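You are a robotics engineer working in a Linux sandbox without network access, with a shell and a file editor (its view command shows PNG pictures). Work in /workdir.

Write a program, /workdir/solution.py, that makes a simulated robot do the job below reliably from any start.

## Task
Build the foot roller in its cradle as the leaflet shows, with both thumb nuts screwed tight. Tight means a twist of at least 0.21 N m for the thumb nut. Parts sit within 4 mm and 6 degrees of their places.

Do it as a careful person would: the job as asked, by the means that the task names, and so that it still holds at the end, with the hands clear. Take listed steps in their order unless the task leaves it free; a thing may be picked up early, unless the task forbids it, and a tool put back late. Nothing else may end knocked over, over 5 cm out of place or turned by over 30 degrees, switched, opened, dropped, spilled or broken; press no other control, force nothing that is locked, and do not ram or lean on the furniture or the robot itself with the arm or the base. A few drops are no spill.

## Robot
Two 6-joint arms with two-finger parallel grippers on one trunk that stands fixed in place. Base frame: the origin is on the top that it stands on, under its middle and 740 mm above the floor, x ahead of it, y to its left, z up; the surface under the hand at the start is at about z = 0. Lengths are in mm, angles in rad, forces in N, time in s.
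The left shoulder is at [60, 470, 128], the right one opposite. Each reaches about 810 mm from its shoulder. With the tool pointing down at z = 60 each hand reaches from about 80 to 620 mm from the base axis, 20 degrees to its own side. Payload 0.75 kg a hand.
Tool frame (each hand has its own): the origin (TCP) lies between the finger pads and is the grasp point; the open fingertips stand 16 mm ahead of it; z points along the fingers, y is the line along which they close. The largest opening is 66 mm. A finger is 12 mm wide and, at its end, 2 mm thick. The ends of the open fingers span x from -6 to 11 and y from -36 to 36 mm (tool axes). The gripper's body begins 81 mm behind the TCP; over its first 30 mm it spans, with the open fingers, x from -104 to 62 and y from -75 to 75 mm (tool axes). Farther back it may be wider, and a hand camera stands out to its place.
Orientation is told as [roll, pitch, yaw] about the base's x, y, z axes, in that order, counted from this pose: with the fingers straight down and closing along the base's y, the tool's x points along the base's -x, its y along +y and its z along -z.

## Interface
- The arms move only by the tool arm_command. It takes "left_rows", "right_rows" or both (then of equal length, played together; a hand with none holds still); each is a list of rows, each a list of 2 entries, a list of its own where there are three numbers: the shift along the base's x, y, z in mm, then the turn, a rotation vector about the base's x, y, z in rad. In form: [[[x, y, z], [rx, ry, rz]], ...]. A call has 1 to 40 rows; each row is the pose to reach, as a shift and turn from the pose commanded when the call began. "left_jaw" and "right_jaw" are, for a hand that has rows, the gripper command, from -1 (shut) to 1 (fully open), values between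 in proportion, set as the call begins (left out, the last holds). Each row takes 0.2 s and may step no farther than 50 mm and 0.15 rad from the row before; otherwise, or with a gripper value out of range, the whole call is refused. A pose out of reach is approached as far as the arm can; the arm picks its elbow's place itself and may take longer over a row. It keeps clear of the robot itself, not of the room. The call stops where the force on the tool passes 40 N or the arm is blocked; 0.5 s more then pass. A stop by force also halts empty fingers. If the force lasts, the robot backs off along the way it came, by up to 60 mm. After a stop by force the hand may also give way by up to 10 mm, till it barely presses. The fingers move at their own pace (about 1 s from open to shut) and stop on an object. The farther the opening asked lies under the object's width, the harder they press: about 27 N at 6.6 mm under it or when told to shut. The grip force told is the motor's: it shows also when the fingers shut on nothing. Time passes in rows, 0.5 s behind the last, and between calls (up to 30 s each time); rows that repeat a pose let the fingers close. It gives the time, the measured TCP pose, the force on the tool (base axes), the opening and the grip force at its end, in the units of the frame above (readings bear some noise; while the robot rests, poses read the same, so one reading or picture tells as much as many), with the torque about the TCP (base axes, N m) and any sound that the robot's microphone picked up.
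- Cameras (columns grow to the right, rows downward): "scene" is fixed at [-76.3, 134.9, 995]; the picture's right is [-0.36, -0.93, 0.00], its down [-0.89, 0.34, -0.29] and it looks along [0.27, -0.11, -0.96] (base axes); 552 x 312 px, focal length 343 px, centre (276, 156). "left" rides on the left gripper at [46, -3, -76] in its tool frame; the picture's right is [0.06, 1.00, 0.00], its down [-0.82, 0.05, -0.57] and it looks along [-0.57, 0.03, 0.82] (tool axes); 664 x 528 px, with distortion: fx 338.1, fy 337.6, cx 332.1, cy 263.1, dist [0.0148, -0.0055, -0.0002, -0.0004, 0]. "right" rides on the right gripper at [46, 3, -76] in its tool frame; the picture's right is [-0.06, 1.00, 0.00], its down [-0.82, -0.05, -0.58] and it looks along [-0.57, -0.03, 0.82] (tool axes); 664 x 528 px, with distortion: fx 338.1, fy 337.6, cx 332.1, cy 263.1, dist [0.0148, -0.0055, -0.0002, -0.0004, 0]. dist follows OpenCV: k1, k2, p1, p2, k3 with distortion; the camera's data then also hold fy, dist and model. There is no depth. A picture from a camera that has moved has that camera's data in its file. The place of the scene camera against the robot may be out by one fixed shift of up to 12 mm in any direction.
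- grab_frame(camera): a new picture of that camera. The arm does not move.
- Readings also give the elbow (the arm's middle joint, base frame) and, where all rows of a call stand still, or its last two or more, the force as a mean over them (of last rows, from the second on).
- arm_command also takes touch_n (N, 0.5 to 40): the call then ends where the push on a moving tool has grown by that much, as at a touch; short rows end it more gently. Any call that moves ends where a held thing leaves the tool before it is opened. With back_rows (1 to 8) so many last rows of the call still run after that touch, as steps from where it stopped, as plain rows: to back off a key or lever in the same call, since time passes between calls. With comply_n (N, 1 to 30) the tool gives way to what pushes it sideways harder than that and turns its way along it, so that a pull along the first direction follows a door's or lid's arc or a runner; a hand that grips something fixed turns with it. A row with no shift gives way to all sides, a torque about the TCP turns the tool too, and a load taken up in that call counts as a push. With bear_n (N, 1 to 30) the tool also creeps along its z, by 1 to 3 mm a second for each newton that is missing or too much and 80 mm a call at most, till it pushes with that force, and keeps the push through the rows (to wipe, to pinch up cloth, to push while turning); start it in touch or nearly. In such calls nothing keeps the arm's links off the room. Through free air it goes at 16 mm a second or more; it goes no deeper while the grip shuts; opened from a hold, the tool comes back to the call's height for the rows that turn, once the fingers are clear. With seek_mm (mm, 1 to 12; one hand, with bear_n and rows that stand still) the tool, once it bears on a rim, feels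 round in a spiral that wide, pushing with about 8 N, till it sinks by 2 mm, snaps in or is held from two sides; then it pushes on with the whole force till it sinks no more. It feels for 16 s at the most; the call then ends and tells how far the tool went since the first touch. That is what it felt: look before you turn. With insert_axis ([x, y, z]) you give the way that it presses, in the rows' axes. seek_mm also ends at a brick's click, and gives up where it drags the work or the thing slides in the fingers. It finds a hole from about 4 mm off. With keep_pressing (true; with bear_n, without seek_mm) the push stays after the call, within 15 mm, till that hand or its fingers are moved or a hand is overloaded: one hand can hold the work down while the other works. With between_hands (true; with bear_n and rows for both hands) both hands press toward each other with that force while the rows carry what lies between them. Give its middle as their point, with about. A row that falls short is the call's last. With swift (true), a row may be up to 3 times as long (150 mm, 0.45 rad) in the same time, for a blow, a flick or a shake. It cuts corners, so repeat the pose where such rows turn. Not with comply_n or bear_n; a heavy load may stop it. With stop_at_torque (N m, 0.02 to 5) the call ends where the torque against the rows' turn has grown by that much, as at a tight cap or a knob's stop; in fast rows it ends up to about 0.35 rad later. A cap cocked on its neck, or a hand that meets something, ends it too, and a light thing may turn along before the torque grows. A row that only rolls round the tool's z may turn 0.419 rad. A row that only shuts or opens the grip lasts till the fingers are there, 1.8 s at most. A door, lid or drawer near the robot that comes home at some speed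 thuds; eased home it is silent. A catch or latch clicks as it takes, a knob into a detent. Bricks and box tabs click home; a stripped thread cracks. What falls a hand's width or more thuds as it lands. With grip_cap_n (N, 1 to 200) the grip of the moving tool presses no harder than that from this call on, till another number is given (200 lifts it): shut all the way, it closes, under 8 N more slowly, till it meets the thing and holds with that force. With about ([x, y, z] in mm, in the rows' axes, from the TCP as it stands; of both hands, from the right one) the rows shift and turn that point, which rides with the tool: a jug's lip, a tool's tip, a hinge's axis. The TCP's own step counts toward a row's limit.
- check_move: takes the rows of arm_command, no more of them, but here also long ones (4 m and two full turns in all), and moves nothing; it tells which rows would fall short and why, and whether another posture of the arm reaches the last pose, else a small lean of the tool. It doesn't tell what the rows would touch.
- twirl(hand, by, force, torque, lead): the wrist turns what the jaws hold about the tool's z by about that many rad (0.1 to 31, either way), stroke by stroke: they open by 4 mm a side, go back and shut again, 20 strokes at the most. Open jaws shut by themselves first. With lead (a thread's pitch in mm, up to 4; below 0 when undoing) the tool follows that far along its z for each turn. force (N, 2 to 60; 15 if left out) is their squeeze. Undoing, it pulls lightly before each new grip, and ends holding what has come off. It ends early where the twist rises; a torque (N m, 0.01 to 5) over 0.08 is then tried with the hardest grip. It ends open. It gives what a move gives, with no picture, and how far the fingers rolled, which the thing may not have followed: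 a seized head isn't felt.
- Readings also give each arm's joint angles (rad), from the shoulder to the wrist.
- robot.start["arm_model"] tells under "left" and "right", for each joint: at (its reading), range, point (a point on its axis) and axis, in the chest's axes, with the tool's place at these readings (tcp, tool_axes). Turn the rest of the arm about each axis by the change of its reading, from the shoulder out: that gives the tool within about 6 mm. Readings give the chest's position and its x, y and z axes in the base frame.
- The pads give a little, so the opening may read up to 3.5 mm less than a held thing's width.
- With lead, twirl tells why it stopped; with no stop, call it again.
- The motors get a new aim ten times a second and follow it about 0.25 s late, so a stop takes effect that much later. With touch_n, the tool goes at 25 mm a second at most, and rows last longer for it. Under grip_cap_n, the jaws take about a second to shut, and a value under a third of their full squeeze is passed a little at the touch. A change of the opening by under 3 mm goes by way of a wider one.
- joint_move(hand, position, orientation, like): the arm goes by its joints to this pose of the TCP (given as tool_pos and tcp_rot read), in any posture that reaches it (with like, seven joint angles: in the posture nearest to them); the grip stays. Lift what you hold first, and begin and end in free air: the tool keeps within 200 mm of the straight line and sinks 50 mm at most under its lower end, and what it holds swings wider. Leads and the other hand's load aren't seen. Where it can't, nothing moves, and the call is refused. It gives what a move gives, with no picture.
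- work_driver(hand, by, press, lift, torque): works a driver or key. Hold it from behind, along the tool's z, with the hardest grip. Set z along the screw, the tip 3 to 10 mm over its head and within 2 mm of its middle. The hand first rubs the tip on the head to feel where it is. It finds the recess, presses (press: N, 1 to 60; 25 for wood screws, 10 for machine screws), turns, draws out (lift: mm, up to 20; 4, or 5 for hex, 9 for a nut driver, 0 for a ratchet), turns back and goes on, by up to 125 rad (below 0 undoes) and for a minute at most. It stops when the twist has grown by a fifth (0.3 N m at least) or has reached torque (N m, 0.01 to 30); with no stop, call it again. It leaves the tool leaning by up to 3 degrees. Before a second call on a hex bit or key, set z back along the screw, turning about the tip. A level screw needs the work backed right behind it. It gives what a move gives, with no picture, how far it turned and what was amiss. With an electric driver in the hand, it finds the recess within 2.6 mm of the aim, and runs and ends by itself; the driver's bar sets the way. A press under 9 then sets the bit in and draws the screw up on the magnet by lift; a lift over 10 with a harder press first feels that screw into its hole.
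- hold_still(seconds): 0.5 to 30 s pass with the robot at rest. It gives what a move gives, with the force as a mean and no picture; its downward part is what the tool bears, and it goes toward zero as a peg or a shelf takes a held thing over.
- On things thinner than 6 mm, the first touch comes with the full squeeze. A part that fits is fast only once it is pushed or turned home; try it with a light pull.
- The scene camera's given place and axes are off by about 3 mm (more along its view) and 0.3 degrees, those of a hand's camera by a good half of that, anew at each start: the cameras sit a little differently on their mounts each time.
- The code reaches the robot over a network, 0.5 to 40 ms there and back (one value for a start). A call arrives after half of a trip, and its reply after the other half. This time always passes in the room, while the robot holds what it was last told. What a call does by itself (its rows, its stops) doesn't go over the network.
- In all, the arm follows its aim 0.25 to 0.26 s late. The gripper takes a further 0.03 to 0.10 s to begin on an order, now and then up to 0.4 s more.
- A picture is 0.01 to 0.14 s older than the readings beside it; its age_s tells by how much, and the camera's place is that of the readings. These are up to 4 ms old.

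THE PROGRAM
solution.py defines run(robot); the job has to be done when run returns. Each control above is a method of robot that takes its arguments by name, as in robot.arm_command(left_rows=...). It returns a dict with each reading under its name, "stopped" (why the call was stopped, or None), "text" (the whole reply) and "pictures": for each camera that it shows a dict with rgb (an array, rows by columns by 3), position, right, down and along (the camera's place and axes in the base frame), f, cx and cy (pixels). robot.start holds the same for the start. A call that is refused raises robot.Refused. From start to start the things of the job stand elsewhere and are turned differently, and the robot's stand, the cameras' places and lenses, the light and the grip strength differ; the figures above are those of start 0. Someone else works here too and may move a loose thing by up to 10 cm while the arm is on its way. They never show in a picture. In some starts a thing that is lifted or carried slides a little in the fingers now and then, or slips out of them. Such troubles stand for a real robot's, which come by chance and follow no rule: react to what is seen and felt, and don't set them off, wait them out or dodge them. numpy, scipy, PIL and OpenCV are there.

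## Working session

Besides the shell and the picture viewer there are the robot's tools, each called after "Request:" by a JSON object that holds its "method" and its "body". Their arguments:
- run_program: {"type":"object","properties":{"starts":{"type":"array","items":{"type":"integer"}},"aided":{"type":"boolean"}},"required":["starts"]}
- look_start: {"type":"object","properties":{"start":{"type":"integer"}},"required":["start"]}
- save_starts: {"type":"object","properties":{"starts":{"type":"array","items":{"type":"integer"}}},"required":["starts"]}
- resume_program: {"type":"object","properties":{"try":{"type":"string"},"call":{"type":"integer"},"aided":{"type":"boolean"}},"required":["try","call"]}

Start 0 reads:
time: 0.0
left_tool_pos: [332.0, 120.5, 258.7]
left_tcp_rot: [0.017, 0.014, -0.003]
left_ft_force: [0.7, 0.8, -0.5]
left_ft_torque: [-0.01, 0.01, 0.0]
left_opening: 66.0
left_finger_force: 0.0
left_joint angles: [0.909, 0.337, 0.0, 1.009, 0.0, 1.82, 0.904]
left_elbow: [155.0, 348.0, 389.7]
right_tool_pos: [313.6, -160.8, 235.5]
right_tcp_rot: [-0.015, 0.014, 0.007]
right_ft_force: [-1.3, 1.0, -0.5]
right_ft_torque: [0.07, -0.01, 0.02]
right_opening: 65.8
right_finger_force: 0.1
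right_joint angles: [0.883, 0.154, 0.0, 1.351, 0.002, 1.658, 0.876]
right_elbow: [123.7, -389.9, 414.9]
chest position: [-0.0, 0.1, 127.9]
chest axes: [[1.0, 0.0004, 0.0], [-0.0004, 1.0, 0.0], [0.0, 0.0, 1.0]]
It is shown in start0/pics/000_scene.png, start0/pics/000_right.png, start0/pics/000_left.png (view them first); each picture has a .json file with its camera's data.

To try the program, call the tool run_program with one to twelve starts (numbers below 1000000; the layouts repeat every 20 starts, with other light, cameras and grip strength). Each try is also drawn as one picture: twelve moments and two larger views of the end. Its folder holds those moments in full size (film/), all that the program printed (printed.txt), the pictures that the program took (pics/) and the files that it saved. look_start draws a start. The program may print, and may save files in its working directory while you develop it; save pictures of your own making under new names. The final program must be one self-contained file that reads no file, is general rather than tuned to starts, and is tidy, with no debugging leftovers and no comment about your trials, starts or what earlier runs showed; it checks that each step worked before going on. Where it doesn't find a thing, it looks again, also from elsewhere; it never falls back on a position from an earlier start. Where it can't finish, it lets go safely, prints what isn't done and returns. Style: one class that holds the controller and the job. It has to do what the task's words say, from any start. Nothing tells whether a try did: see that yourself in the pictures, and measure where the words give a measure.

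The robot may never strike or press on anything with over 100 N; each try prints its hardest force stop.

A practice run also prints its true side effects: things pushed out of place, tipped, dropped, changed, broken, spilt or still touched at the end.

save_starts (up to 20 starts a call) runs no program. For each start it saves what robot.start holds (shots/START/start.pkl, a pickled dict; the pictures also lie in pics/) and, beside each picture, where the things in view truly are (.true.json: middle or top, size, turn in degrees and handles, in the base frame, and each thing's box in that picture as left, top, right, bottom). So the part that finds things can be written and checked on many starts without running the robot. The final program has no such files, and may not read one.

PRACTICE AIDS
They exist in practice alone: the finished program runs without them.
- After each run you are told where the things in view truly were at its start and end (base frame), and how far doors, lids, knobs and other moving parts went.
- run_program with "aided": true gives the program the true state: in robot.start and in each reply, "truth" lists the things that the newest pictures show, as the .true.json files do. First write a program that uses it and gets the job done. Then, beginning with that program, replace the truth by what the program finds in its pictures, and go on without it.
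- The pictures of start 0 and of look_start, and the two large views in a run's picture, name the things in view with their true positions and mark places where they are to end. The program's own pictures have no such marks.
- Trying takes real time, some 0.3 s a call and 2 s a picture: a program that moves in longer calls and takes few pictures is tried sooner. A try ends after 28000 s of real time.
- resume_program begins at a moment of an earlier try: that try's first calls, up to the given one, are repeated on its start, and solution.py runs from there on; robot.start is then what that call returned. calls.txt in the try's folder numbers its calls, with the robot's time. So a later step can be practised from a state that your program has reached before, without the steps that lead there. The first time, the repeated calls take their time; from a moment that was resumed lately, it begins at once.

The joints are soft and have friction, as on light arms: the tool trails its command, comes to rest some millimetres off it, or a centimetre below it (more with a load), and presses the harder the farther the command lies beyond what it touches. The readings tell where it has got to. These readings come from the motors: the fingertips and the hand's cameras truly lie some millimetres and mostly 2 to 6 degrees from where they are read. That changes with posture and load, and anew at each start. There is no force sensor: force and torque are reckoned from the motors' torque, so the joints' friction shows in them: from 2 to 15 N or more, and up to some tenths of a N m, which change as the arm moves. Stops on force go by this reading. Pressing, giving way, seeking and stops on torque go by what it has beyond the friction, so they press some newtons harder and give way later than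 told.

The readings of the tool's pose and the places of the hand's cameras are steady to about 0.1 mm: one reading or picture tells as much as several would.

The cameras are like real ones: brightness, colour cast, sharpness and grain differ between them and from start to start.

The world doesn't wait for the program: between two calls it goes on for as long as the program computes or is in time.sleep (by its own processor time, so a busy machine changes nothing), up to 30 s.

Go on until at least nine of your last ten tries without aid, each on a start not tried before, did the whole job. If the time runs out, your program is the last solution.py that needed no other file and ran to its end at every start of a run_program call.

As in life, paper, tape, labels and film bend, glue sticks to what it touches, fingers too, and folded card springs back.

```bash
cd /workdir && ls -laR . | head -100 && cat start0/pics/*.json
```

```text
.:
total 16
drwxr-xr-x  4 agent agent 4096 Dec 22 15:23 .
drwxr-xr-x 22 root  root  4096 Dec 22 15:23 ..
drwxr-xr-x  2 agent agent 4096 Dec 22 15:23 pics
drwxr-xr-x  3 agent agent 4096 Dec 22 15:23 start0

./pics:
total 8
drwxr-xr-x 2 agent agent 4096 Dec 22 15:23 .
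drwxr-xr-x 4 agent agent 4096 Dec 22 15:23 ..

./start0:
total 12
drwxr-xr-x 3 agent agent 4096 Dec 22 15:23 .
drwxr-xr-x 4 agent agent 4096 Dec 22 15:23 ..
drwxr-xr-x 2 agent agent 4096 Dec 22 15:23 pics

./start0/pics:
total 1036
drwxr-xr-x 2 agent agent   4096 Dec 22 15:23 .
drwxr-xr-x 3 agent agent   4096 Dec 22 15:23 ..
-rw-r--r-- 1 agent agent    274 Jan  1  1970 000_left.json
-rw-r--r-- 1 agent agent 401727 Jan  1  1970 000_left.png
-rw-r--r-- 1 agent agent    277 Jan  1  1970 000_right.json
-rw-r--r-- 1 agent agent 392407 Jan  1  1970 000_right.png
-rw-r--r-- 1 agent agent    196 Jan  1  1970 000_scene.json
-rw-r--r-- 1 agent agent 237773 Jan  1  1970 000_scene.png
{"position": [286.7, 116.8, 335.8], "right": [-0.0557, 0.9983, 0.0198], "down": [0.8253, 0.0349, 0.5637], "along": [0.562, 0.0477, -0.8257], "f": 338.1, "cx": 332.1, "cy": 263.1, "fy": 337.6, "dist": [0.0148, -0.0055, -0.0002, -0.0004, 0], "model": "radial", "age_s": 0.043}{"position": [268.5, -158.2, 312.0], "right": [0.0523, 0.9985, -0.0161], "down": [0.825, -0.0341, 0.5642], "along": [0.5628, -0.0427, -0.8255], "f": 338.1, "cx": 332.1, "cy": 263.1, "fy": 337.6, "dist": [0.0148, -0.0055, -0.0002, -0.0004, 0], "model": "radial", "age_s": 0.032}{"position": [-76.3, 134.9, 995.0], "right": [-0.3596, -0.9331, 0.0], "down": [-0.8919, 0.3437, -0.2938], "along": [0.2742, -0.1057, -0.9559], "f": 342.7, "cx": 276.0, "cy": 156.0, "age_s": 0.091}
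```

View /workdir/start0/pics/000_scene.png

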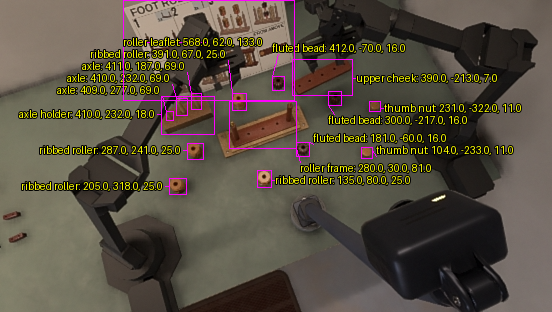

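View /workdir/start0/pics/000_right.png

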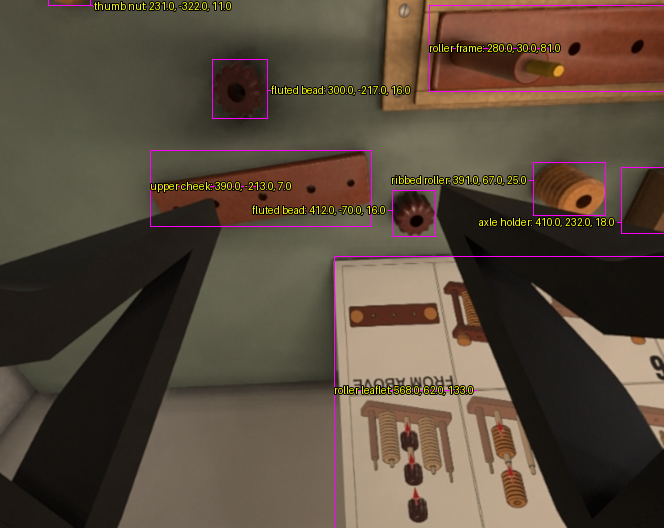

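View /workdir/start0/pics/000_left.png

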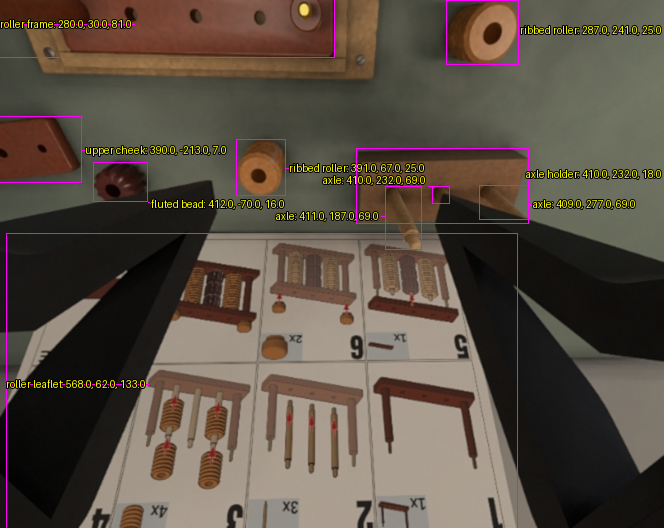

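Request:
{"method": "save_starts", "body": {"starts": [0,1,2,3,4,5,6,7,8,9,10,11,12,13,14,15,16,17,18,19]}}

```text
shots/0: start.pkl, pics/000_scene.true.json, pics/000_right.true.json, pics/000_left.true.json
shots/1: start.pkl, pics/000_scene.true.json, pics/000_right.true.json, pics/000_left.true.json
shots/2: start.pkl, pics/000_scene.true.json, pics/000_right.true.json, pics/000_left.true.json
shots/3: start.pkl, pics/000_scene.true.json, pics/000_right.true.json, pics/000_left.true.json
shots/4: start.pkl, pics/000_scene.true.json, pics/000_right.true.json, pics/000_left.true.json
shots/5: start.pkl, pics/000_scene.true.json, pics/000_right.true.json, pics/000_left.true.json
shots/6: start.pkl, pics/000_scene.true.json, pics/000_right.true.json, pics/000_left.true.json
shots/7: start.pkl, pics/000_scene.true.json, pics/000_right.true.json, pics/000_left.true.json
shots/8: start.pkl, pics/000_scene.true.json, pics/000_right.true.json, pics/000_left.true.json
shots/9: start.pkl, pics/000_scene.true.json, pics/000_right.true.json, pics/000_left.true.json
shots/10: start.pkl, pics/000_scene.true.json, pics/000_right.true.json, pics/000_left.true.json
shots/11: start.pkl, pics/000_scene.true.json, pics/000_right.true.json, pics/000_left.true.json
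shots/12: start.pkl, pics/000_scene.true.json, pics/000_right.true.json, pics/000_left.true.json
shots/13: start.pkl, pics/000_scene.true.json, pics/000_right.true.json, pics/000_left.true.json
shots/14: start.pkl, pics/000_scene.true.json, pics/000_right.true.json, pics/000_left.true.json
shots/15: start.pkl, pics/000_scene.true.json, pics/000_right.true.json, pics/000_left.true.json
shots/16: start.pkl, pics/000_scene.true.json, pics/000_right.true.json, pics/000_left.true.json
shots/17: start.pkl, pics/000_scene.true.json, pics/000_right.true.json, pics/000_left.true.json
shots/18: start.pkl, pics/000_scene.true.json, pics/000_right.true.json, pics/000_left.true.json
shots/19: start.pkl, pics/000_scene.true.json, pics/000_right.true.json, pics/000_left.true.json
```

```bash
cd /workdir && nproc && free -g && python3 -V && python3 -c "import cv2,scipy,numpy,PIL;print(cv2.__version__,scipy.__version__,numpy.__version__,PIL.__version__)"; pip list 2>/dev/null | head -80
```

```text
2
               total        used        free      shared  buff/cache   available
Mem:               3           0           3           0           0           3
Swap:              0           0           0
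Python 3.13.15
4.12.0 1.16.1 2.3.5 12.3.0
```

```bash
cd /workdir && ls -R shots/0 && cat shots/0/pics/000_scene.true.json && python3 -c "
import pickle,pprint
d=pickle.load(open('shots/0/start.pkl','rb'))
for k,v in d.items():
    if k=='pictures':
        for c,p in v.items():
            print(c,{a:(b if a!='rgb' else b.shape) for a,b in p.items()})
    else:
        print(k); pprint.pprint(v,width=200)
"
```

```text
shots/0:
pics
start.pkl

shots/0/pics:
000_left.json
000_left.png
000_left.true.json
000_right.json
000_right.png
000_right.true.json
000_scene.json
000_scene.png
000_scene.true.json
{"time_s": 0.0, "things": [{"name": "upper cheek", "centre": [390.0, -213.0, 7.0], "size": [200.0, 48.0, 14.0], "yaw": 97.0, "tilt": 0, "foot_top_z": [0.0, 14.0], "box": [292, 59, 352, 95]}, {"name": "axle", "centre": [409.0, 277.0, 69.0], "size": [12.0, 12.0, 125.0], "yaw": -88.0, "tilt": 0, "foot_top_z": [6.0, 131.0], "box": [166, 111, 173, 120]}, {"name": "axle", "centre": [410.0, 232.0, 69.0], "size": [12.0, 12.0, 125.0], "yaw": -88.0, "tilt": 0, "foot_top_z": [6.0, 131.0], "box": [176, 98, 187, 115]}, {"name": "axle", "centre": [411.0, 187.0, 69.0], "size": [12.0, 12.0, 125.0], "yaw": -88.0, "tilt": 0, "foot_top_z": [6.0, 131.0], "box": [191, 93, 201, 109]}, {"name": "ribbed roller", "centre": [135.0, 80.0, 25.0], "size": [37.0, 37.0, 49.0], "yaw": -159.0, "tilt": 0, "foot_top_z": [0.0, 49.0], "box": [257, 170, 271, 187]}, {"name": "ribbed roller", "centre": [287.0, 241.0, 25.0], "size": [37.0, 37.0, 49.0], "yaw": 100.0, "tilt": 0, "foot_top_z": [0.0, 49.0], "box": [187, 143, 203, 159]}, {"name": "ribbed roller", "centre": [205.0, 318.0, 25.0], "size": [37.0, 37.0, 49.0], "yaw": -134.0, "tilt": 0, "foot_top_z": [0.0, 49.0], "box": [169, 178, 186, 194]}, {"name": "ribbed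 roller", "centre": [391.0, 67.0, 25.0], "size": [37.0, 37.0, 49.0], "yaw": 2.0, "tilt": 0, "foot_top_z": [0.0, 49.0], "box": [232, 93, 246, 110]}, {"name": "fluted bead", "centre": [300.0, -217.0, 16.0], "size": [37.0, 37.0, 33.0], "yaw": -37.0, "tilt": 0, "foot_top_z": [0.0, 33.0], "box": [328, 91, 341, 105]}, {"name": "fluted bead", "centre": [412.0, -70.0, 16.0], "size": [37.0, 37.0, 33.0], "yaw": 108.0, "tilt": 0, "foot_top_z": [0.0, 33.0], "box": [272, 76, 284, 90]}, {"name": "fluted bead", "centre": [181.0, -60.0, 16.0], "size": [37.0, 37.0, 33.0], "yaw": -124.0, "tilt": 0, "foot_top_z": [0.0, 33.0], "box": [296, 142, 309, 156]}, {"name": "thumb nut", "centre": [104.0, -233.0, 11.0], "size": [30.0, 30.0, 21.0], "yaw": 43.0, "tilt": 0, "foot_top_z": [0.0, 21.0], "box": [361, 147, 372, 158]}, {"name": "thumb nut", "centre": [231.0, -322.0, 11.0], "size": [30.0, 30.0, 21.0], "yaw": 63.0, "tilt": 0, "foot_top_z": [0.0, 21.0], "box": [369, 101, 380, 111]}, {"name": "roller frame", "centre": [280.0, 30.0, 81.0], "size": [200.0, 48.0, 137.0], "yaw": -90.0, "tilt": 0, "foot_top_z": [12.0, 149.0], "box": [229, 101, 296, 148]}, {"name": "axle holder", "centre": [410.0, 232.0, 18.0], "size": [150.0, 60.0, 36.0], "yaw": -88.0, "tilt": 0, "foot_top_z": [0.0, 36.0], "box": [161, 96, 214, 134]}, {"name": "roller leaflet", "centre": [568.0, 62.0, 133.0], "size": [420.0, 193.0, 265.0], "yaw": -90.0, "tilt": 0, "foot_top_z": [0.0, 265.0], "box": [123, 0, 294, 100]}]}stopped
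None
text
('time: 0.0\n'
 'left_tool_pos: [332.0, 120.5, 258.7]\n'
 'left_tcp_rot: [0.017, 0.014, -0.003]\n'
 'left_ft_force: [0.7, 0.8, -0.5]\n'
 'left_ft_torque: [-0.01, 0.01, 0.0]\n'
 'left_opening: 66.0\n'
 'left_finger_force: 0.0\n'
 'left_joint angles: [0.909, 0.337, 0.0, 1.009, 0.0, 1.82, 0.904]\n'
 'left_elbow: [155.0, 348.0, 389.7]\n'
 'right_tool_pos: [313.6, -160.8, 235.5]\n'
 'right_tcp_rot: [-0.015, 0.014, 0.007]\n'
 'right_ft_force: [-1.3, 1.0, -0.5]\n'
 'right_ft_torque: [0.07, -0.01, 0.02]\n'
 'right_opening: 65.8\n'
 'right_finger_force: 0.1\n'
 'right_joint angles: [0.883, 0.154, 0.0, 1.351, 0.002, 1.658, 0.876]\n'
 'right_elbow: [123.7, -389.9, 414.9]\n'
 'chest position: [-0.0, 0.1, 127.9]\n'
 'chest axes: [[1.0, 0.0004, 0.0], [-0.0004, 1.0, 0.0], [0.0, 0.0, 1.0]]')
time
0.0
left_tool_pos
[332.0, 120.5, 258.7]
left_tcp_rot
[0.017, 0.014, -0.003]
left_ft_force
[0.7, 0.8, -0.5]
left_ft_torque
[-0.01, 0.01, 0.0]
left_opening
66.0
left_finger_force
0.0
left_joint angles
[0.909, 0.337, 0.0, 1.009, 0.0, 1.82, 0.904]
left_elbow
[155.0, 348.0, 389.7]
right_tool_pos
[313.6, -160.8, 235.5]
right_tcp_rot
[-0.015, 0.014, 0.007]
right_ft_force
[-1.3, 1.0, -0.5]
right_ft_torque
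[0.07, -0.01, 0.02]
right_opening
65.8
right_finger_force
0.1
right_joint angles
[0.883, 0.154, 0.0, 1.351, 0.002, 1.658, 0.876]
right_elbow
[123.7, -389.9, 414.9]
chest position
[-0.0, 0.1, 127.9]
chest axes
[[1.0, 0.0004, 0.0], [-0.0004, 1.0, 0.0], [0.0, 0.0, 1.0]]
scene {'position': array([-76.3, 134.9, 995. ]), 'right': array([-0.3596, -0.9331,  0.    ]), 'down': array([-0.8919,  0.3437, -0.2938]), 'along': array([ 0.2742, -0.1057, -0.9559]), 'f': 342.7, 'cx': 276.0, 'cy': 156.0, 'age_s': 0.091, 'rgb': (312, 552, 3)}
right {'position': array([ 268.5, -158.2,  312. ]), 'right': array([ 0.0523,  0.9985, -0.0161]), 'down': array([ 0.825 , -0.0341,  0.5642]), 'along': array([ 0.5628, -0.0427, -0.8255]), 'f': 338.1, 'cx': 332.1, 'cy': 263.1, 'fy': 337.6, 'dist': array([ 0.0148, -0.0055, -0.0002, -0.0004,  0.    ]), 'model': 'radial', 'age_s': 0.032, 'rgb': (528, 664, 3)}
left {'position': array([286.7, 116.8, 335.8]), 'right': array([-0.0557,  0.9983,  0.0198]), 'down': array([0.8253, 0.0349, 0.5637]), 'along': array([ 0.562 ,  0.0477, -0.8257]), 'f': 338.1, 'cx': 332.1, 'cy': 263.1, 'fy': 337.6, 'dist': array([ 0.0148, -0.0055, -0.0002, -0.0004,  0.    ]), 'model': 'radial', 'age_s': 0.043, 'rgb': (528, 664, 3)}
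arm_model
{'left': {'at': [0.90932, 0.3365, 0.0, 1.00932, 0.00087, 1.81968, 0.90426],
          'axis': [[0.0, 0.0, -1.0], [0.789, 0.6144, 0.0], [0.0, 0.0, 0.0], [0.789, 0.6144, 0.0], [-0.5989, 0.7692, -0.2231], [0.7891, 0.6142, -0.0008], [0.0153, -0.0184, 0.9997]],
          'point': [[60.0, 470.0, -48.0], [60.0, 470.0, 0.0], [60.0, 470.0, 0.0], [155.4, 347.5, 263.5], [275.2, 193.7, 308.2], [335.1, 116.7, 330.5], [333.4, 118.7, 225.7]],
          'range': [[-3.05433, 3.05433], [-1.81514, 1.22173], [0.0, 0.0], [0.03491, 3.10669], [-3.05433, 3.05433], [-1.8326, 2.19911], [-3.05433, 3.05433]],
          'slides': [False, False, False, False, False, False, False],
          'tcp': [332.1, 120.4, 130.8],
          'tool_axes': [[-0.9999, 0.0042, 0.0146], [0.0045, 0.9998, 0.0183], [-0.0145, 0.0184, -0.9997]]},
 'right': {'at': [0.88331, 0.15341, 0.0, 1.35141, 0.00105, 1.65806, 0.87581],
           'axis': [[0.0, 0.0, 1.0], [-0.7728, 0.6346, 0.0], [0.0, 0.0, 0.0], [-0.7728, 0.6346, 0.0], [0.6333, 0.7711, 0.0658], [-0.7729, 0.6346, 0.0011], [-0.0144, -0.0158, -0.9998]],
           'point': [[60.0, -470.0, -48.0], [60.0, -470.0, 0.0], [60.0, -470.0, 0.0], [126.4, -389.1, 287.4], [253.1, -234.9, 300.6], [316.4, -157.7, 307.2], [314.9, -159.4, 202.4]],
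           'range': [[-3.05433, 3.05433], [-1.81514, 1.22173], [0.0, 0.0], [0.03491, 3.10669], [-3.05433, 3.05433], [-1.8326, 2.19911], [-3.05433, 3.05433]],
           'slides': [False, False, False, False, False, False, False],
           'tcp': [313.6, -160.9, 107.5],
           'tool_axes': [[-0.9999, -0.0067, 0.0137], [-0.0069, 0.9999, -0.0157], [-0.0136, -0.0158, -0.9998]]}}
```

```bash
cd /workdir && python3 -c "
import json,pickle
for s in range(20):
    d=json.load(open(f'shots/{s}/pics/000_scene.true.json'))
    st=pickle.load(open(f'shots/{s}/start.pkl','rb'))
    print('---',s, st['left_tool_pos'],st['right_tool_pos'],st['pictures']['scene']['position'],st['pictures']['scene']['f'],st['chest position'],st['chest axes'][0])
    by={}
    for t in d['things']:
        by.setdefault(t['name'],[]).append(t)
    for n,l in by.items():
        print('  ',n,l[0]['size'],l[0]['foot_top_z'],[(int(t['centre'][0]),int(t['centre'][1]))+((t['yaw'],) if n in('upper cheek','roller frame','axle holder','roller leaflet') else ()) for t in l])
"
python3 -c "
from PIL import Image
import numpy as np
ims=[Image.open(f'/workdir/shots/{s}/pics/000_scene.png') for s in range(20)]
for k in range(0,20,6):
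    W=Image.new('RGB',(552*3,312*2))
    for i,im in enumerate(ims[k:k+6]): W.paste(im,((i%3)*552,(i//3)*312))
    W.save(f'/workdir/pics/sc_{k}.png')
"
```

```text
--- 0 [332.0, 120.5, 258.7] [313.6, -160.8, 235.5] [-76.3 134.9 995. ] 342.7 [-0.0, 0.1, 127.9] [1.0, 0.0004, 0.0]
   upper cheek [200.0, 48.0, 14.0] [0.0, 14.0] [(390, -213, 97.0)]
   axle [12.0, 12.0, 125.0] [6.0, 131.0] [(409, 277), (410, 232), (411, 187)]
   ribbed roller [37.0, 37.0, 49.0] [0.0, 49.0] [(135, 80), (287, 241), (205, 318), (391, 67)]
   fluted bead [37.0, 37.0, 33.0] [0.0, 33.0] [(300, -217), (412, -70), (181, -60)]
   thumb nut [30.0, 30.0, 21.0] [0.0, 21.0] [(104, -233), (231, -322)]
   roller frame [200.0, 48.0, 137.0] [12.0, 149.0] [(280, 30, -90.0)]
   axle holder [150.0, 60.0, 36.0] [0.0, 36.0] [(410, 232, -88.0)]
   roller leaflet [420.0, 193.0, 265.0] [0.0, 265.0] [(568, 62, -90.0)]
--- 1 [322.0, 145.9, 235.0] [306.5, -174.5, 235.3] [ -74.1  143.5 1022.9] 331.0 [0.0, -0.1, 128.0] [1.0, 0.0, 0.0]
   upper cheek [200.0, 48.0, 14.0] [0.0, 14.0] [(125, -188, -47.0)]
   axle [12.0, 12.0, 125.0] [6.0, 131.0] [(386, 313), (380, 268), (374, 223)]
   ribbed roller [37.0, 37.0, 49.0] [0.0, 49.0] [(147, 68), (163, 336), (228, 212), (352, 386)]
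   fluted bead [37.0, 37.0, 33.0] [0.0, 33.0] [(336, -362), (530, -228), (267, -382)]
   thumb nut [30.0, 30.0, 21.0] [0.0, 21.0] [(411, -82), (395, -150)]
   roller frame [200.0, 48.0, 137.0] [12.0, 149.0] [(280, 30, -90.0)]
   axle holder [150.0, 60.0, 36.0] [0.0, 36.0] [(380, 268, -97.0)]
   roller leaflet [420.0, 193.0, 265.0] [0.0, 265.0] [(556, 28, -90.0)]
--- 2 [318.5, 152.7, 235.0] [326.2, -132.4, 234.7] [-549.2  858.3 1369.4] 428.6 [-0.0, 0.1, 128.1] [1.0, 0.0, 0.0]
   upper cheek [200.0, 48.0, 14.0] [0.0, 14.0] [(445, -357, 74.0)]
   axle [12.0, 12.0, 125.0] [6.0, 131.0] [(449, 269), (451, 224), (453, 179)]
   ribbed roller [37.0, 37.0, 49.0] [0.0, 49.0] [(458, 372), (184, 202), (603, 248), (320, 218)]
   fluted bead [37.0, 37.0, 33.0] [0.0, 33.0] [(154, -208), (204, -44), (459, -111)]
   thumb nut [30.0, 30.0, 21.0] [0.0, 21.0] [(310, -334), (436, -8)]
   roller frame [200.0, 48.0, 137.0] [12.0, 149.0] [(330, -20, -90.0)]
   axle holder [150.0, 60.0, 36.0] [0.0, 36.0] [(451, 224, -88.0)]
   roller leaflet [420.0, 193.0, 265.0] [0.0, 265.0] [(615, -62, -92.0)]
--- 3 [394.3, 470.4, 201.7] [341.2, -405.2, 328.8] [-317.9  -39.9 1128.4] 428.6 [-0.1, 0.0, 128.1] [1.0, 0.0, 0.0]
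   upper cheek [200.0, 48.0, 14.0] [0.0, 14.0] [(314, -298, -87.0)]
   axle [12.0, 12.0, 125.0] [6.0, 131.0] [(257, 224), (243, 181), (229, 138)]
   ribbed roller [37.0, 37.0, 49.0] [0.0, 49.0] [(266, 23), (98, 106), (26, 249), (147, 234)]
   fluted bead [37.0, 37.0, 33.0] [0.0, 33.0] [(287, -94), (227, -372), (234, -269)]
   thumb nut [30.0, 30.0, 21.0] [0.0, 21.0] [(167, -303), (226, -491)]
   axle holder [150.0, 60.0, 36.0] [0.0, 36.0] [(243, 181, -108.0)]
   large dark block [39.0, 12.0, 19.0] [0.0, 19.0] [(197, 754)]
   roller leaflet [420.0, 193.0, 265.0] [0.0, 265.0] [(463, -69, -89.0)]
--- 4 [340.9, 92.8, 260.4] [318.1, -152.1, 235.1] [-200.1  781.7 1122.2] 428.6 [0.0, -0.0, 128.1] [1.0, 0.0004, 0.0]
   upper cheek [200.0, 48.0, 14.0] [0.0, 14.0] [(381, -119, -78.0)]
   axle [12.0, 12.0, 125.0] [6.0, 131.0] [(386, 376), (362, 338), (338, 300)]
   ribbed roller [37.0, 37.0, 49.0] [0.0, 49.0] [(235, 419), (90, 265), (191, 187), (513, 395)]
   fluted bead [37.0, 37.0, 33.0] [0.0, 33.0] [(201, 6), (289, -208), (254, -139)]
   thumb nut [30.0, 30.0, 21.0] [0.0, 21.0] [(120, 130), (286, -359)]
   roller frame [200.0, 48.0, 137.0] [12.0, 149.0] [(280, 30, -90.0)]
   roller leaflet [420.0, 193.0, 265.0] [0.0, 265.0] [(541, -50, -90.0)]
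   axle holder [150.0, 60.0, 36.0] [0.0, 36.0] [(362, 338, -122.0)]
--- 5 [325.8, 136.1, 235.1] [322.4, -142.5, 234.5] [-449.1 1056.6  555.7] 428.6 [-0.0, -0.2, 127.9] [1.0, 0.0, 0.0]
   upper cheek [200.0, 48.0, 14.0] [0.0, 14.0] [(416, -297, -167.0)]
   axle [12.0, 12.0, 125.0] [6.0, 131.0] [(410, 311), (405, 266), (401, 221)]
   ribbed roller [37.0, 37.0, 49.0] [0.0, 49.0] [(370, 109), (157, 220), (328, 218), (290, 397)]
   fluted bead [37.0, 37.0, 33.0] [0.0, 33.0] [(359, -137), (407, 22), (21, -179)]
   thumb nut [30.0, 30.0, 21.0] [0.0, 21.0] [(172, -278), (221, -216)]
   roller frame [200.0, 48.0, 137.0] [12.0, 149.0] [(280, 30, -90.0)]
   axle holder [150.0, 60.0, 36.0] [0.0, 36.0] [(406, 266, -96.0)]
   roller leaflet [420.0, 193.0, 265.0] [0.0, 265.0] [(565, 59, -87.0)]
--- 6 [344.7, 73.0, 233.1] [291.6, -201.0, 315.4] [-221.6 -192.  1438.9] 428.6 [-0.1, -0.1, 127.9] [1.0, 0.0004, 0.0]
   upper cheek [200.0, 48.0, 14.0] [0.0, 14.0] [(437, -430, 31.0)]
   axle [12.0, 12.0, 125.0] [6.0, 131.0] [(404, 297), (412, 253), (421, 208)]
   ribbed roller [37.0, 37.0, 49.0] [0.0, 49.0] [(174, 101), (409, 128), (526, 343), (249, 281)]
   fluted bead [37.0, 37.0, 33.0] [0.0, 33.0] [(443, -6), (207, -401), (433, -224)]
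   thumb nut [30.0, 30.0, 21.0] [0.0, 21.0] [(58, -110), (314, -283)]
   roller frame [200.0, 48.0, 137.0] [12.0, 149.0] [(330, -20, -90.0)]
   axle holder [150.0, 60.0, 36.0] [0.0, 36.0] [(412, 253, -80.0)]
   roller leaflet [420.0, 193.0, 265.0] [0.0, 265.0] [(603, -117, -96.0)]
--- 7 [331.8, 121.6, 269.4] [327.6, -128.0, 234.5] [-297.3  483.1  725.5] 428.6 [0.2, -0.1, 127.8] [1.0, 0.0004, 0.0]
   upper cheek [200.0, 48.0, 14.0] [0.0, 14.0] [(393, -199, -109.0)]
   axle [12.0, 12.0, 125.0] [6.0, 131.0] [(370, 323), (353, 281), (335, 240)]
   ribbed roller [37.0, 37.0, 49.0] [0.0, 49.0] [(175, 109), (230, 299), (397, 70)]
   fluted bead [37.0, 37.0, 33.0] [0.0, 33.0] [(292, -166), (187, -235), (262, -369)]
   thumb nut [30.0, 30.0, 21.0] [0.0, 21.0] [(175, -355), (187, -134)]
   roller frame [200.0, 48.0, 137.0] [12.0, 149.0] [(280, 30, -90.0)]
   axle holder [150.0, 60.0, 36.0] [0.0, 36.0] [(353, 282, -113.0)]
   roller leaflet [420.0, 193.0, 265.0] [0.0, 265.0] [(566, 16, -88.0)]
--- 8 [314.8, 160.5, 235.2] [321.5, -143.5, 234.9] [-733.2  931.4 1218.3] 428.6 [0.1, -0.2, 128.0] [1.0, 0.0, 0.0]
   upper cheek [200.0, 48.0, 14.0] [0.0, 14.0] [(382, -230, 90.0)]
   axle [12.0, 12.0, 125.0] [6.0, 131.0] [(387, 352), (384, 307), (381, 262)]
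   ribbed roller [37.0, 37.0, 49.0] [0.0, 49.0] [(375, 116), (256, 220), (263, 396), (102, 91)]
   fluted bead [37.0, 37.0, 33.0] [0.0, 33.0] [(389, -26), (217, -192), (272, -324)]
   thumb nut [30.0, 30.0, 21.0] [0.0, 21.0] [(499, -306)]
   roller frame [200.0, 48.0, 137.0] [12.0, 149.0] [(280, 30, -90.0)]
   axle holder [150.0, 60.0, 36.0] [0.0, 36.0] [(384, 307, -94.0)]
   roller leaflet [420.0, 193.0, 265.0] [0.0, 265.0] [(567, 52, -87.0)]
--- 9 [339.1, 96.7, 234.0] [354.9, -219.5, 235.2] [-334.4  635.8  419.1] 428.6 [0.1, 0.2, 127.8] [1.0, 0.0, 0.0]
   upper cheek [200.0, 48.0, 14.0] [0.0, 14.0] [(393, -276, -89.0)]
   axle [12.0, 12.0, 125.0] [6.0, 131.0] [(378, 306), (370, 262), (362, 218)]
   ribbed roller [37.0, 37.0, 49.0] [0.0, 49.0] [(142, 109), (257, 213), (391, 121), (195, 309)]
   fluted bead [37.0, 37.0, 33.0] [0.0, 33.0] [(136, 25), (213, -246), (389, -61)]
   thumb nut [30.0, 30.0, 21.0] [0.0, 21.0] [(14, -231), (200, -188)]
   roller frame [200.0, 48.0, 137.0] [12.0, 149.0] [(280, 30, -90.0)]
   axle holder [150.0, 60.0, 36.0] [0.0, 36.0] [(370, 262, -100.0)]
   roller leaflet [420.0, 193.0, 265.0] [0.0, 265.0] [(569, 30, -90.0)]
--- 10 [332.6, 117.8, 234.2] [322.8, -141.5, 234.6] [-175.2 -158.4 1379.8] 428.6 [0.1, 0.1, 128.0] [1.0, 0.0, 0.0]
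   upper cheek [200.0, 48.0, 14.0] [0.0, 14.0] [(472, -303, 1.0)]
   axle [12.0, 12.0, 125.0] [6.0, 131.0] [(358, 263), (379, 223), (399, 183)]
   ribbed roller [37.0, 37.0, 49.0] [0.0, 49.0] [(313, 378), (208, 129), (483, 407), (409, 52)]
   fluted bead [37.0, 37.0, 33.0] [0.0, 33.0] [(343, -219), (470, -2)]
   thumb nut [30.0, 30.0, 21.0] [0.0, 21.0] [(232, -241), (158, -28)]
   roller frame [200.0, 48.0, 137.0] [12.0, 149.0] [(330, -20, -90.0)]
   axle holder [150.0, 60.0, 36.0] [0.0, 36.0] [(379, 223, -63.0)]
   roller leaflet [420.0, 193.0, 265.0] [0.0, 265.0] [(621, -15, -90.0)]
--- 11 [345.7, 67.1, 233.9] [302.5, -181.5, 235.7] [-229.1   53.5 1113.2] 398.7 [0.0, -0.2, 127.9] [1.0, 0.0004, 0.0]
   upper cheek [200.0, 48.0, 14.0] [0.0, 14.0] [(390, -285, -65.0)]
   axle [12.0, 12.0, 125.0] [6.0, 131.0] [(415, 323), (410, 279), (405, 234)]
   ribbed roller [37.0, 37.0, 49.0] [0.0, 49.0] [(207, 447), (353, -59), (423, 104), (356, 147)]
   fluted bead [37.0, 37.0, 33.0] [0.0, 33.0] [(403, 42), (76, -202), (245, -304)]
   thumb nut [30.0, 30.0, 21.0] [0.0, 21.0] [(206, 139), (269, -198)]
   roller frame [200.0, 48.0, 137.0] [12.0, 149.0] [(280, 30, -90.0)]
   roller leaflet [420.0, 193.0, 265.0] [0.0, 265.0] [(572, 42, -89.0)]
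   axle holder [150.0, 60.0, 36.0] [0.0, 36.0] [(410, 279, -97.0)]
--- 12 [349.3, 47.6, 233.3] [396.9, -360.7, 236.2] [-149.9  -99.5 1122.9] 392.6 [0.1, -0.1, 127.9] [1.0, 0.0004, 0.0]
   upper cheek [200.0, 48.0, 14.0] [0.0, 14.0] [(328, -380, 170.0)]
   axle [12.0, 12.0, 125.0] [6.0, 131.0] [(311, 197), (314, 152), (317, 107)]
   ribbed roller [37.0, 37.0, 49.0] [0.0, 49.0] [(105, -33), (122, 115), (263, 355), (169, 226)]
   fluted bead [37.0, 37.0, 33.0] [0.0, 33.0] [(324, -155), (71, -213), (380, -67)]
   thumb nut [30.0, 30.0, 21.0] [0.0, 21.0] [(252, -290), (403, -255)]
   roller leaflet [420.0, 193.0, 265.0] [0.0, 265.0] [(521, -7, -89.0)]
   axle holder [150.0, 60.0, 36.0] [0.0, 36.0] [(314, 152, -86.0)]
   roller frame [200.0, 48.0, 137.0] [12.0, 149.0] [(230, -20, -90.0)]
--- 13 [333.2, 118.0, 271.6] [335.7, -103.3, 233.7] [  -1.1  304.5 1096.5] 282.6 [-0.1, -0.0, 128.1] [1.0, 0.0004, 0.0]
   upper cheek [200.0, 48.0, 14.0] [0.0, 14.0] [(554, -265, 175.0)]
   axle [12.0, 12.0, 125.0] [6.0, 131.0] [(380, 360), (378, 315), (377, 270)]
   ribbed roller [37.0, 37.0, 49.0] [0.0, 49.0] [(353, 83), (395, 146), (90, 196), (258, 256)]
   fluted bead [37.0, 37.0, 33.0] [0.0, 33.0] [(196, -321), (354, -177), (387, -317)]
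   thumb nut [30.0, 30.0, 21.0] [0.0, 21.0] [(154, -106), (202, -23)]
   roller frame [200.0, 48.0, 137.0] [12.0, 149.0] [(280, 30, -90.0)]
   roller leaflet [420.0, 193.0, 265.0] [0.0, 265.0] [(573, 59, -90.0)]
   axle holder [150.0, 60.0, 36.0] [0.0, 36.0] [(378, 315, -91.0)]
--- 14 [328.1, 130.0, 234.5] [308.8, -170.9, 235.1] [   7.1   -4.2 1083.1] 411.6 [0.1, -0.0, 127.9] [1.0, 0.0, 0.0]
   upper cheek [200.0, 48.0, 14.0] [0.0, 14.0] [(368, -284, -77.0)]
   axle [12.0, 12.0, 125.0] [6.0, 131.0] [(369, 241), (373, 196), (377, 152)]
   ribbed roller [37.0, 37.0, 49.0] [0.0, 49.0] [(297, 257), (303, 442), (226, 261), (190, 109)]
   fluted bead [37.0, 37.0, 33.0] [0.0, 33.0] [(108, -239), (187, -127), (560, -201)]
   thumb nut [30.0, 30.0, 21.0] [0.0, 21.0] [(278, -177), (367, -62)]
   axle holder [150.0, 60.0, 36.0] [0.0, 36.0] [(373, 196, -85.0)]
   roller frame [200.0, 48.0, 137.0] [12.0, 149.0] [(280, 30, -90.0)]
   roller leaflet [420.0, 193.0, 265.0] [0.0, 265.0] [(567, 103, -87.0)]
--- 15 [334.2, 113.0, 233.8] [315.3, -157.3, 235.1] [-78.8   9.5 651.1] 240.9 [-0.1, -0.0, 127.9] [1.0, 0.0004, 0.0]
   upper cheek [200.0, 48.0, 14.0] [0.0, 14.0] [(507, -453, 175.0)]
   axle [12.0, 12.0, 125.0] [6.0, 131.0] [(461, 213), (451, 169), (440, 125)]
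   ribbed roller [37.0, 37.0, 49.0] [0.0, 49.0] [(320, 185), (389, 311), (466, 347), (268, 316)]
   fluted bead [37.0, 37.0, 33.0] [0.0, 33.0] [(121, -166), (228, -243), (338, -412)]
   thumb nut [30.0, 30.0, 21.0] [0.0, 21.0] [(394, 5), (161, -11)]
   roller frame [200.0, 48.0, 137.0] [12.0, 149.0] [(330, -20, -90.0)]
   axle holder [150.0, 60.0, 36.0] [0.0, 36.0] [(451, 169, -104.0)]
   roller leaflet [420.0, 193.0, 265.0] [0.0, 265.0] [(533, -143, -91.0)]
--- 16 [335.0, 110.4, 233.9] [315.6, -156.6, 234.7] [  77.5   65.2 1079.4] 413.5 [0.0, 0.0, 127.9] [1.0, 0.0, 0.0]
   upper cheek [200.0, 48.0, 14.0] [0.0, 14.0] [(395, -230, 32.0)]
   axle [12.0, 12.0, 125.0] [6.0, 131.0] [(395, 322), (394, 277), (393, 232)]
   ribbed roller [37.0, 37.0, 49.0] [0.0, 49.0] [(308, 187), (251, 313), (440, 77), (529, 340)]
   fluted bead [37.0, 37.0, 33.0] [0.0, 33.0] [(231, -260), (251, -19), (235, -390)]
   thumb nut [30.0, 30.0, 21.0] [0.0, 21.0] [(446, -17), (96, -125)]
   roller frame [200.0, 48.0, 137.0] [12.0, 149.0] [(330, -20, -90.0)]
   axle holder [150.0, 60.0, 36.0] [0.0, 36.0] [(394, 277, -91.0)]
   roller leaflet [420.0, 193.0, 265.0] [0.0, 265.0] [(614, -55, -87.0)]
--- 17 [394.1, 471.8, 202.0] [284.4, -307.5, 348.8] [ -99.2 -323.2 1104.6] 396.7 [-0.0, 0.0, 127.9] [1.0, 0.0, 0.0]
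   upper cheek [200.0, 48.0, 14.0] [0.0, 14.0] [(277, -409, 53.0)]
   axle [12.0, 12.0, 125.0] [6.0, 131.0] [(289, 264), (287, 219), (285, 174)]
   ribbed roller [37.0, 37.0, 49.0] [0.0, 49.0] [(87, 292), (4, 227), (243, -160), (313, -76)]
   fluted bead [37.0, 37.0, 33.0] [0.0, 33.0] [(84, 86), (301, -244), (135, -308)]
   thumb nut [30.0, 30.0, 21.0] [0.0, 21.0] [(-54, -247), (90, -168)]
   axle holder [150.0, 60.0, 36.0] [0.0, 36.0] [(287, 219, -93.0)]
--- 18 [334.2, 114.8, 234.0] [323.3, -138.9, 234.8] [-381.7  551.5  735.1] 428.6 [0.1, -0.0, 128.0] [1.0, 0.0, 0.0]
   upper cheek [200.0, 48.0, 14.0] [0.0, 14.0] [(256, -254, -97.0)]
   axle [12.0, 12.0, 125.0] [6.0, 131.0] [(280, 282), (300, 242), (319, 201)]
   ribbed roller [37.0, 37.0, 49.0] [0.0, 49.0] [(292, 451), (70, 261), (188, 259), (-1, 103)]
   fluted bead [37.0, 37.0, 33.0] [0.0, 33.0] [(35, -107), (299, 46), (300, -62)]
   thumb nut [30.0, 30.0, 21.0] [0.0, 21.0] [(83, -339), (196, -397)]
   roller leaflet [420.0, 193.0, 265.0] [0.0, 265.0] [(474, 48, -89.0)]
   axle holder [150.0, 60.0, 36.0] [0.0, 36.0] [(300, 242, -64.0)]
   roller frame [200.0, 48.0, 137.0] [12.0, 149.0] [(180, 30, -90.0)]
--- 19 [335.9, 109.1, 234.3] [311.2, -165.6, 235.3] [-301.   897.3  940. ] 428.6 [0.1, -0.1, 128.0] [1.0, 0.0, 0.0]
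   upper cheek [200.0, 48.0, 14.0] [0.0, 14.0] [(396, -175, -84.0)]
   axle [12.0, 12.0, 125.0] [6.0, 131.0] [(424, 301), (424, 256), (425, 211)]
   ribbed roller [37.0, 37.0, 49.0] [0.0, 49.0] [(153, 14), (265, 355), (221, 236), (417, 117)]
   fluted bead [37.0, 37.0, 33.0] [0.0, 33.0] [(184, 118), (220, -176), (153, -215)]
   thumb nut [30.0, 30.0, 21.0] [0.0, 21.0] [(276, -227), (493, -331)]
   roller frame [200.0, 48.0, 137.0] [12.0, 149.0] [(280, 30, -90.0)]
   axle holder [150.0, 60.0, 36.0] [0.0, 36.0] [(424, 256, -89.0)]
   roller leaflet [420.0, 193.0, 265.0] [0.0, 265.0] [(569, -5, -91.0)]
```

View /workdir/pics/sc_0.png

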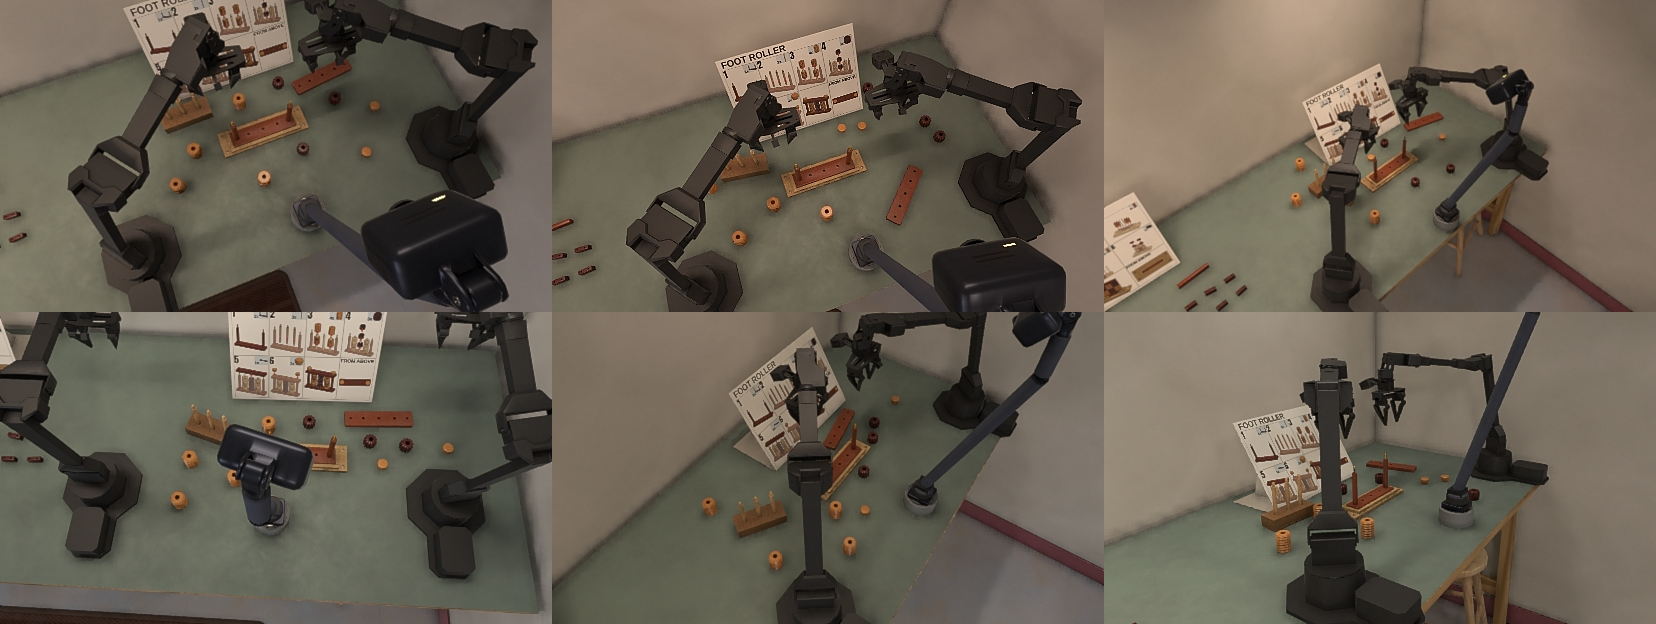

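View /workdir/pics/sc_6.png

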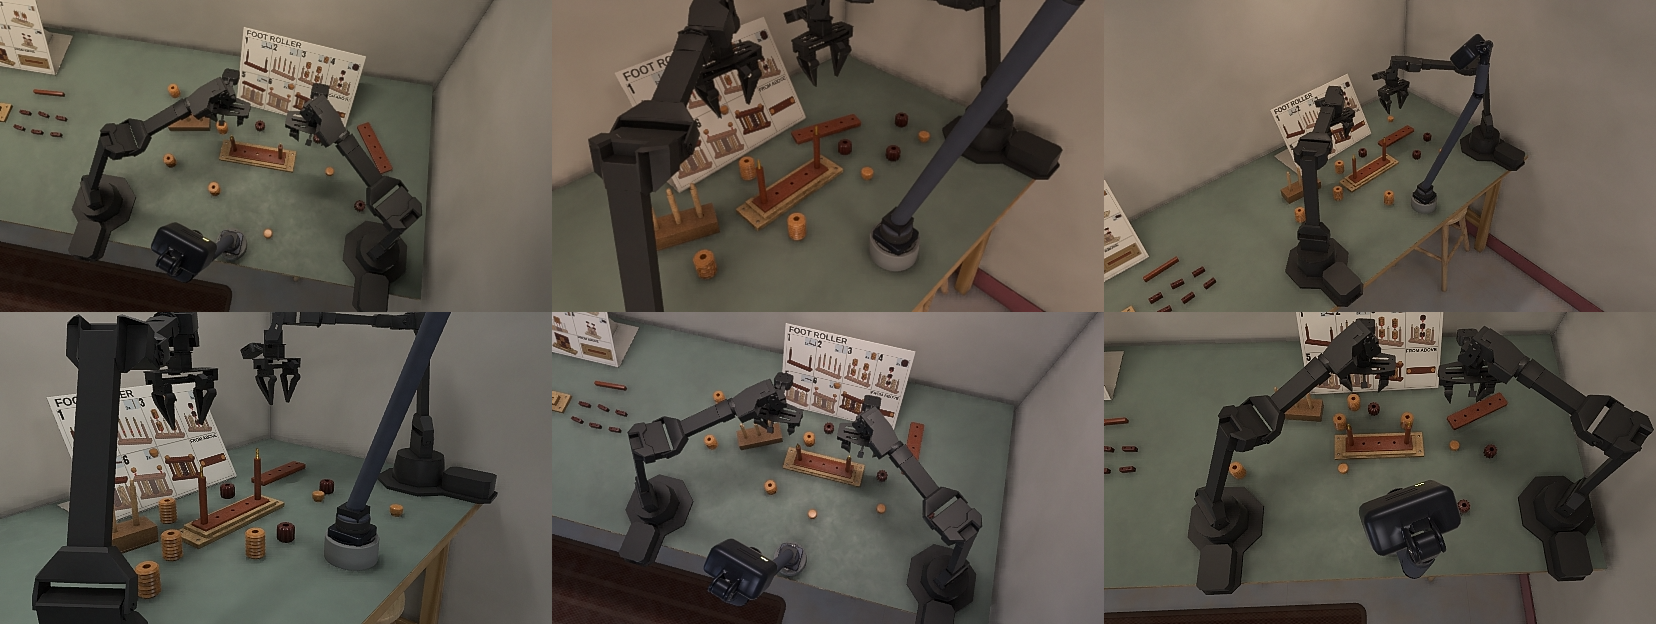

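View /workdir/pics/sc_12.png

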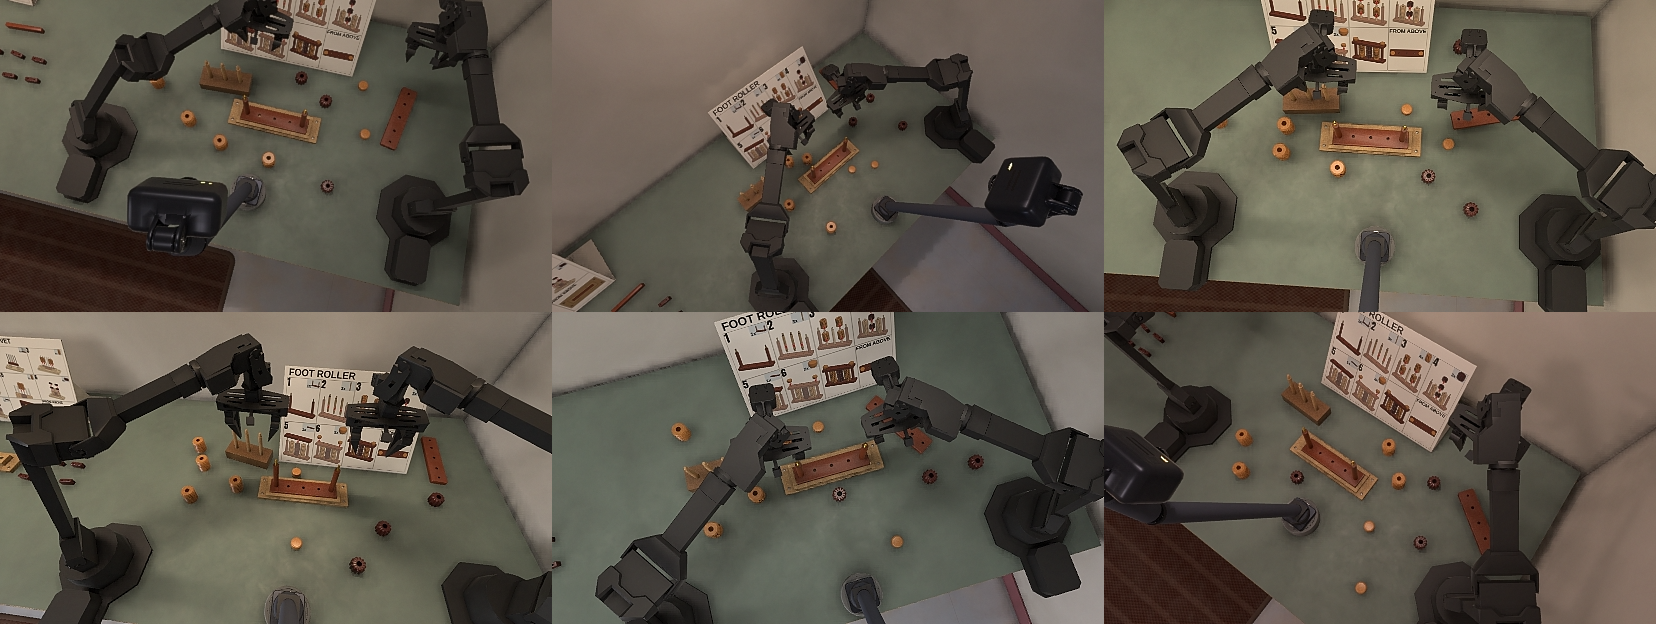

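```bash
cd /workdir && python3 -c "
from PIL import Image
W=Image.new('RGB',(664*3,528*2))
for i,(s,c) in enumerate([(0,'left'),(6,'left'),(11,'left'),(12,'left'),(2,'right'),(15,'right')]):
    W.paste(Image.open(f'shots/{s}/pics/000_{c}.png').rotate(180),((i%3)*664,(i//3)*528))
W.save('pics/h.png')
"
```

```text
(no output)
```

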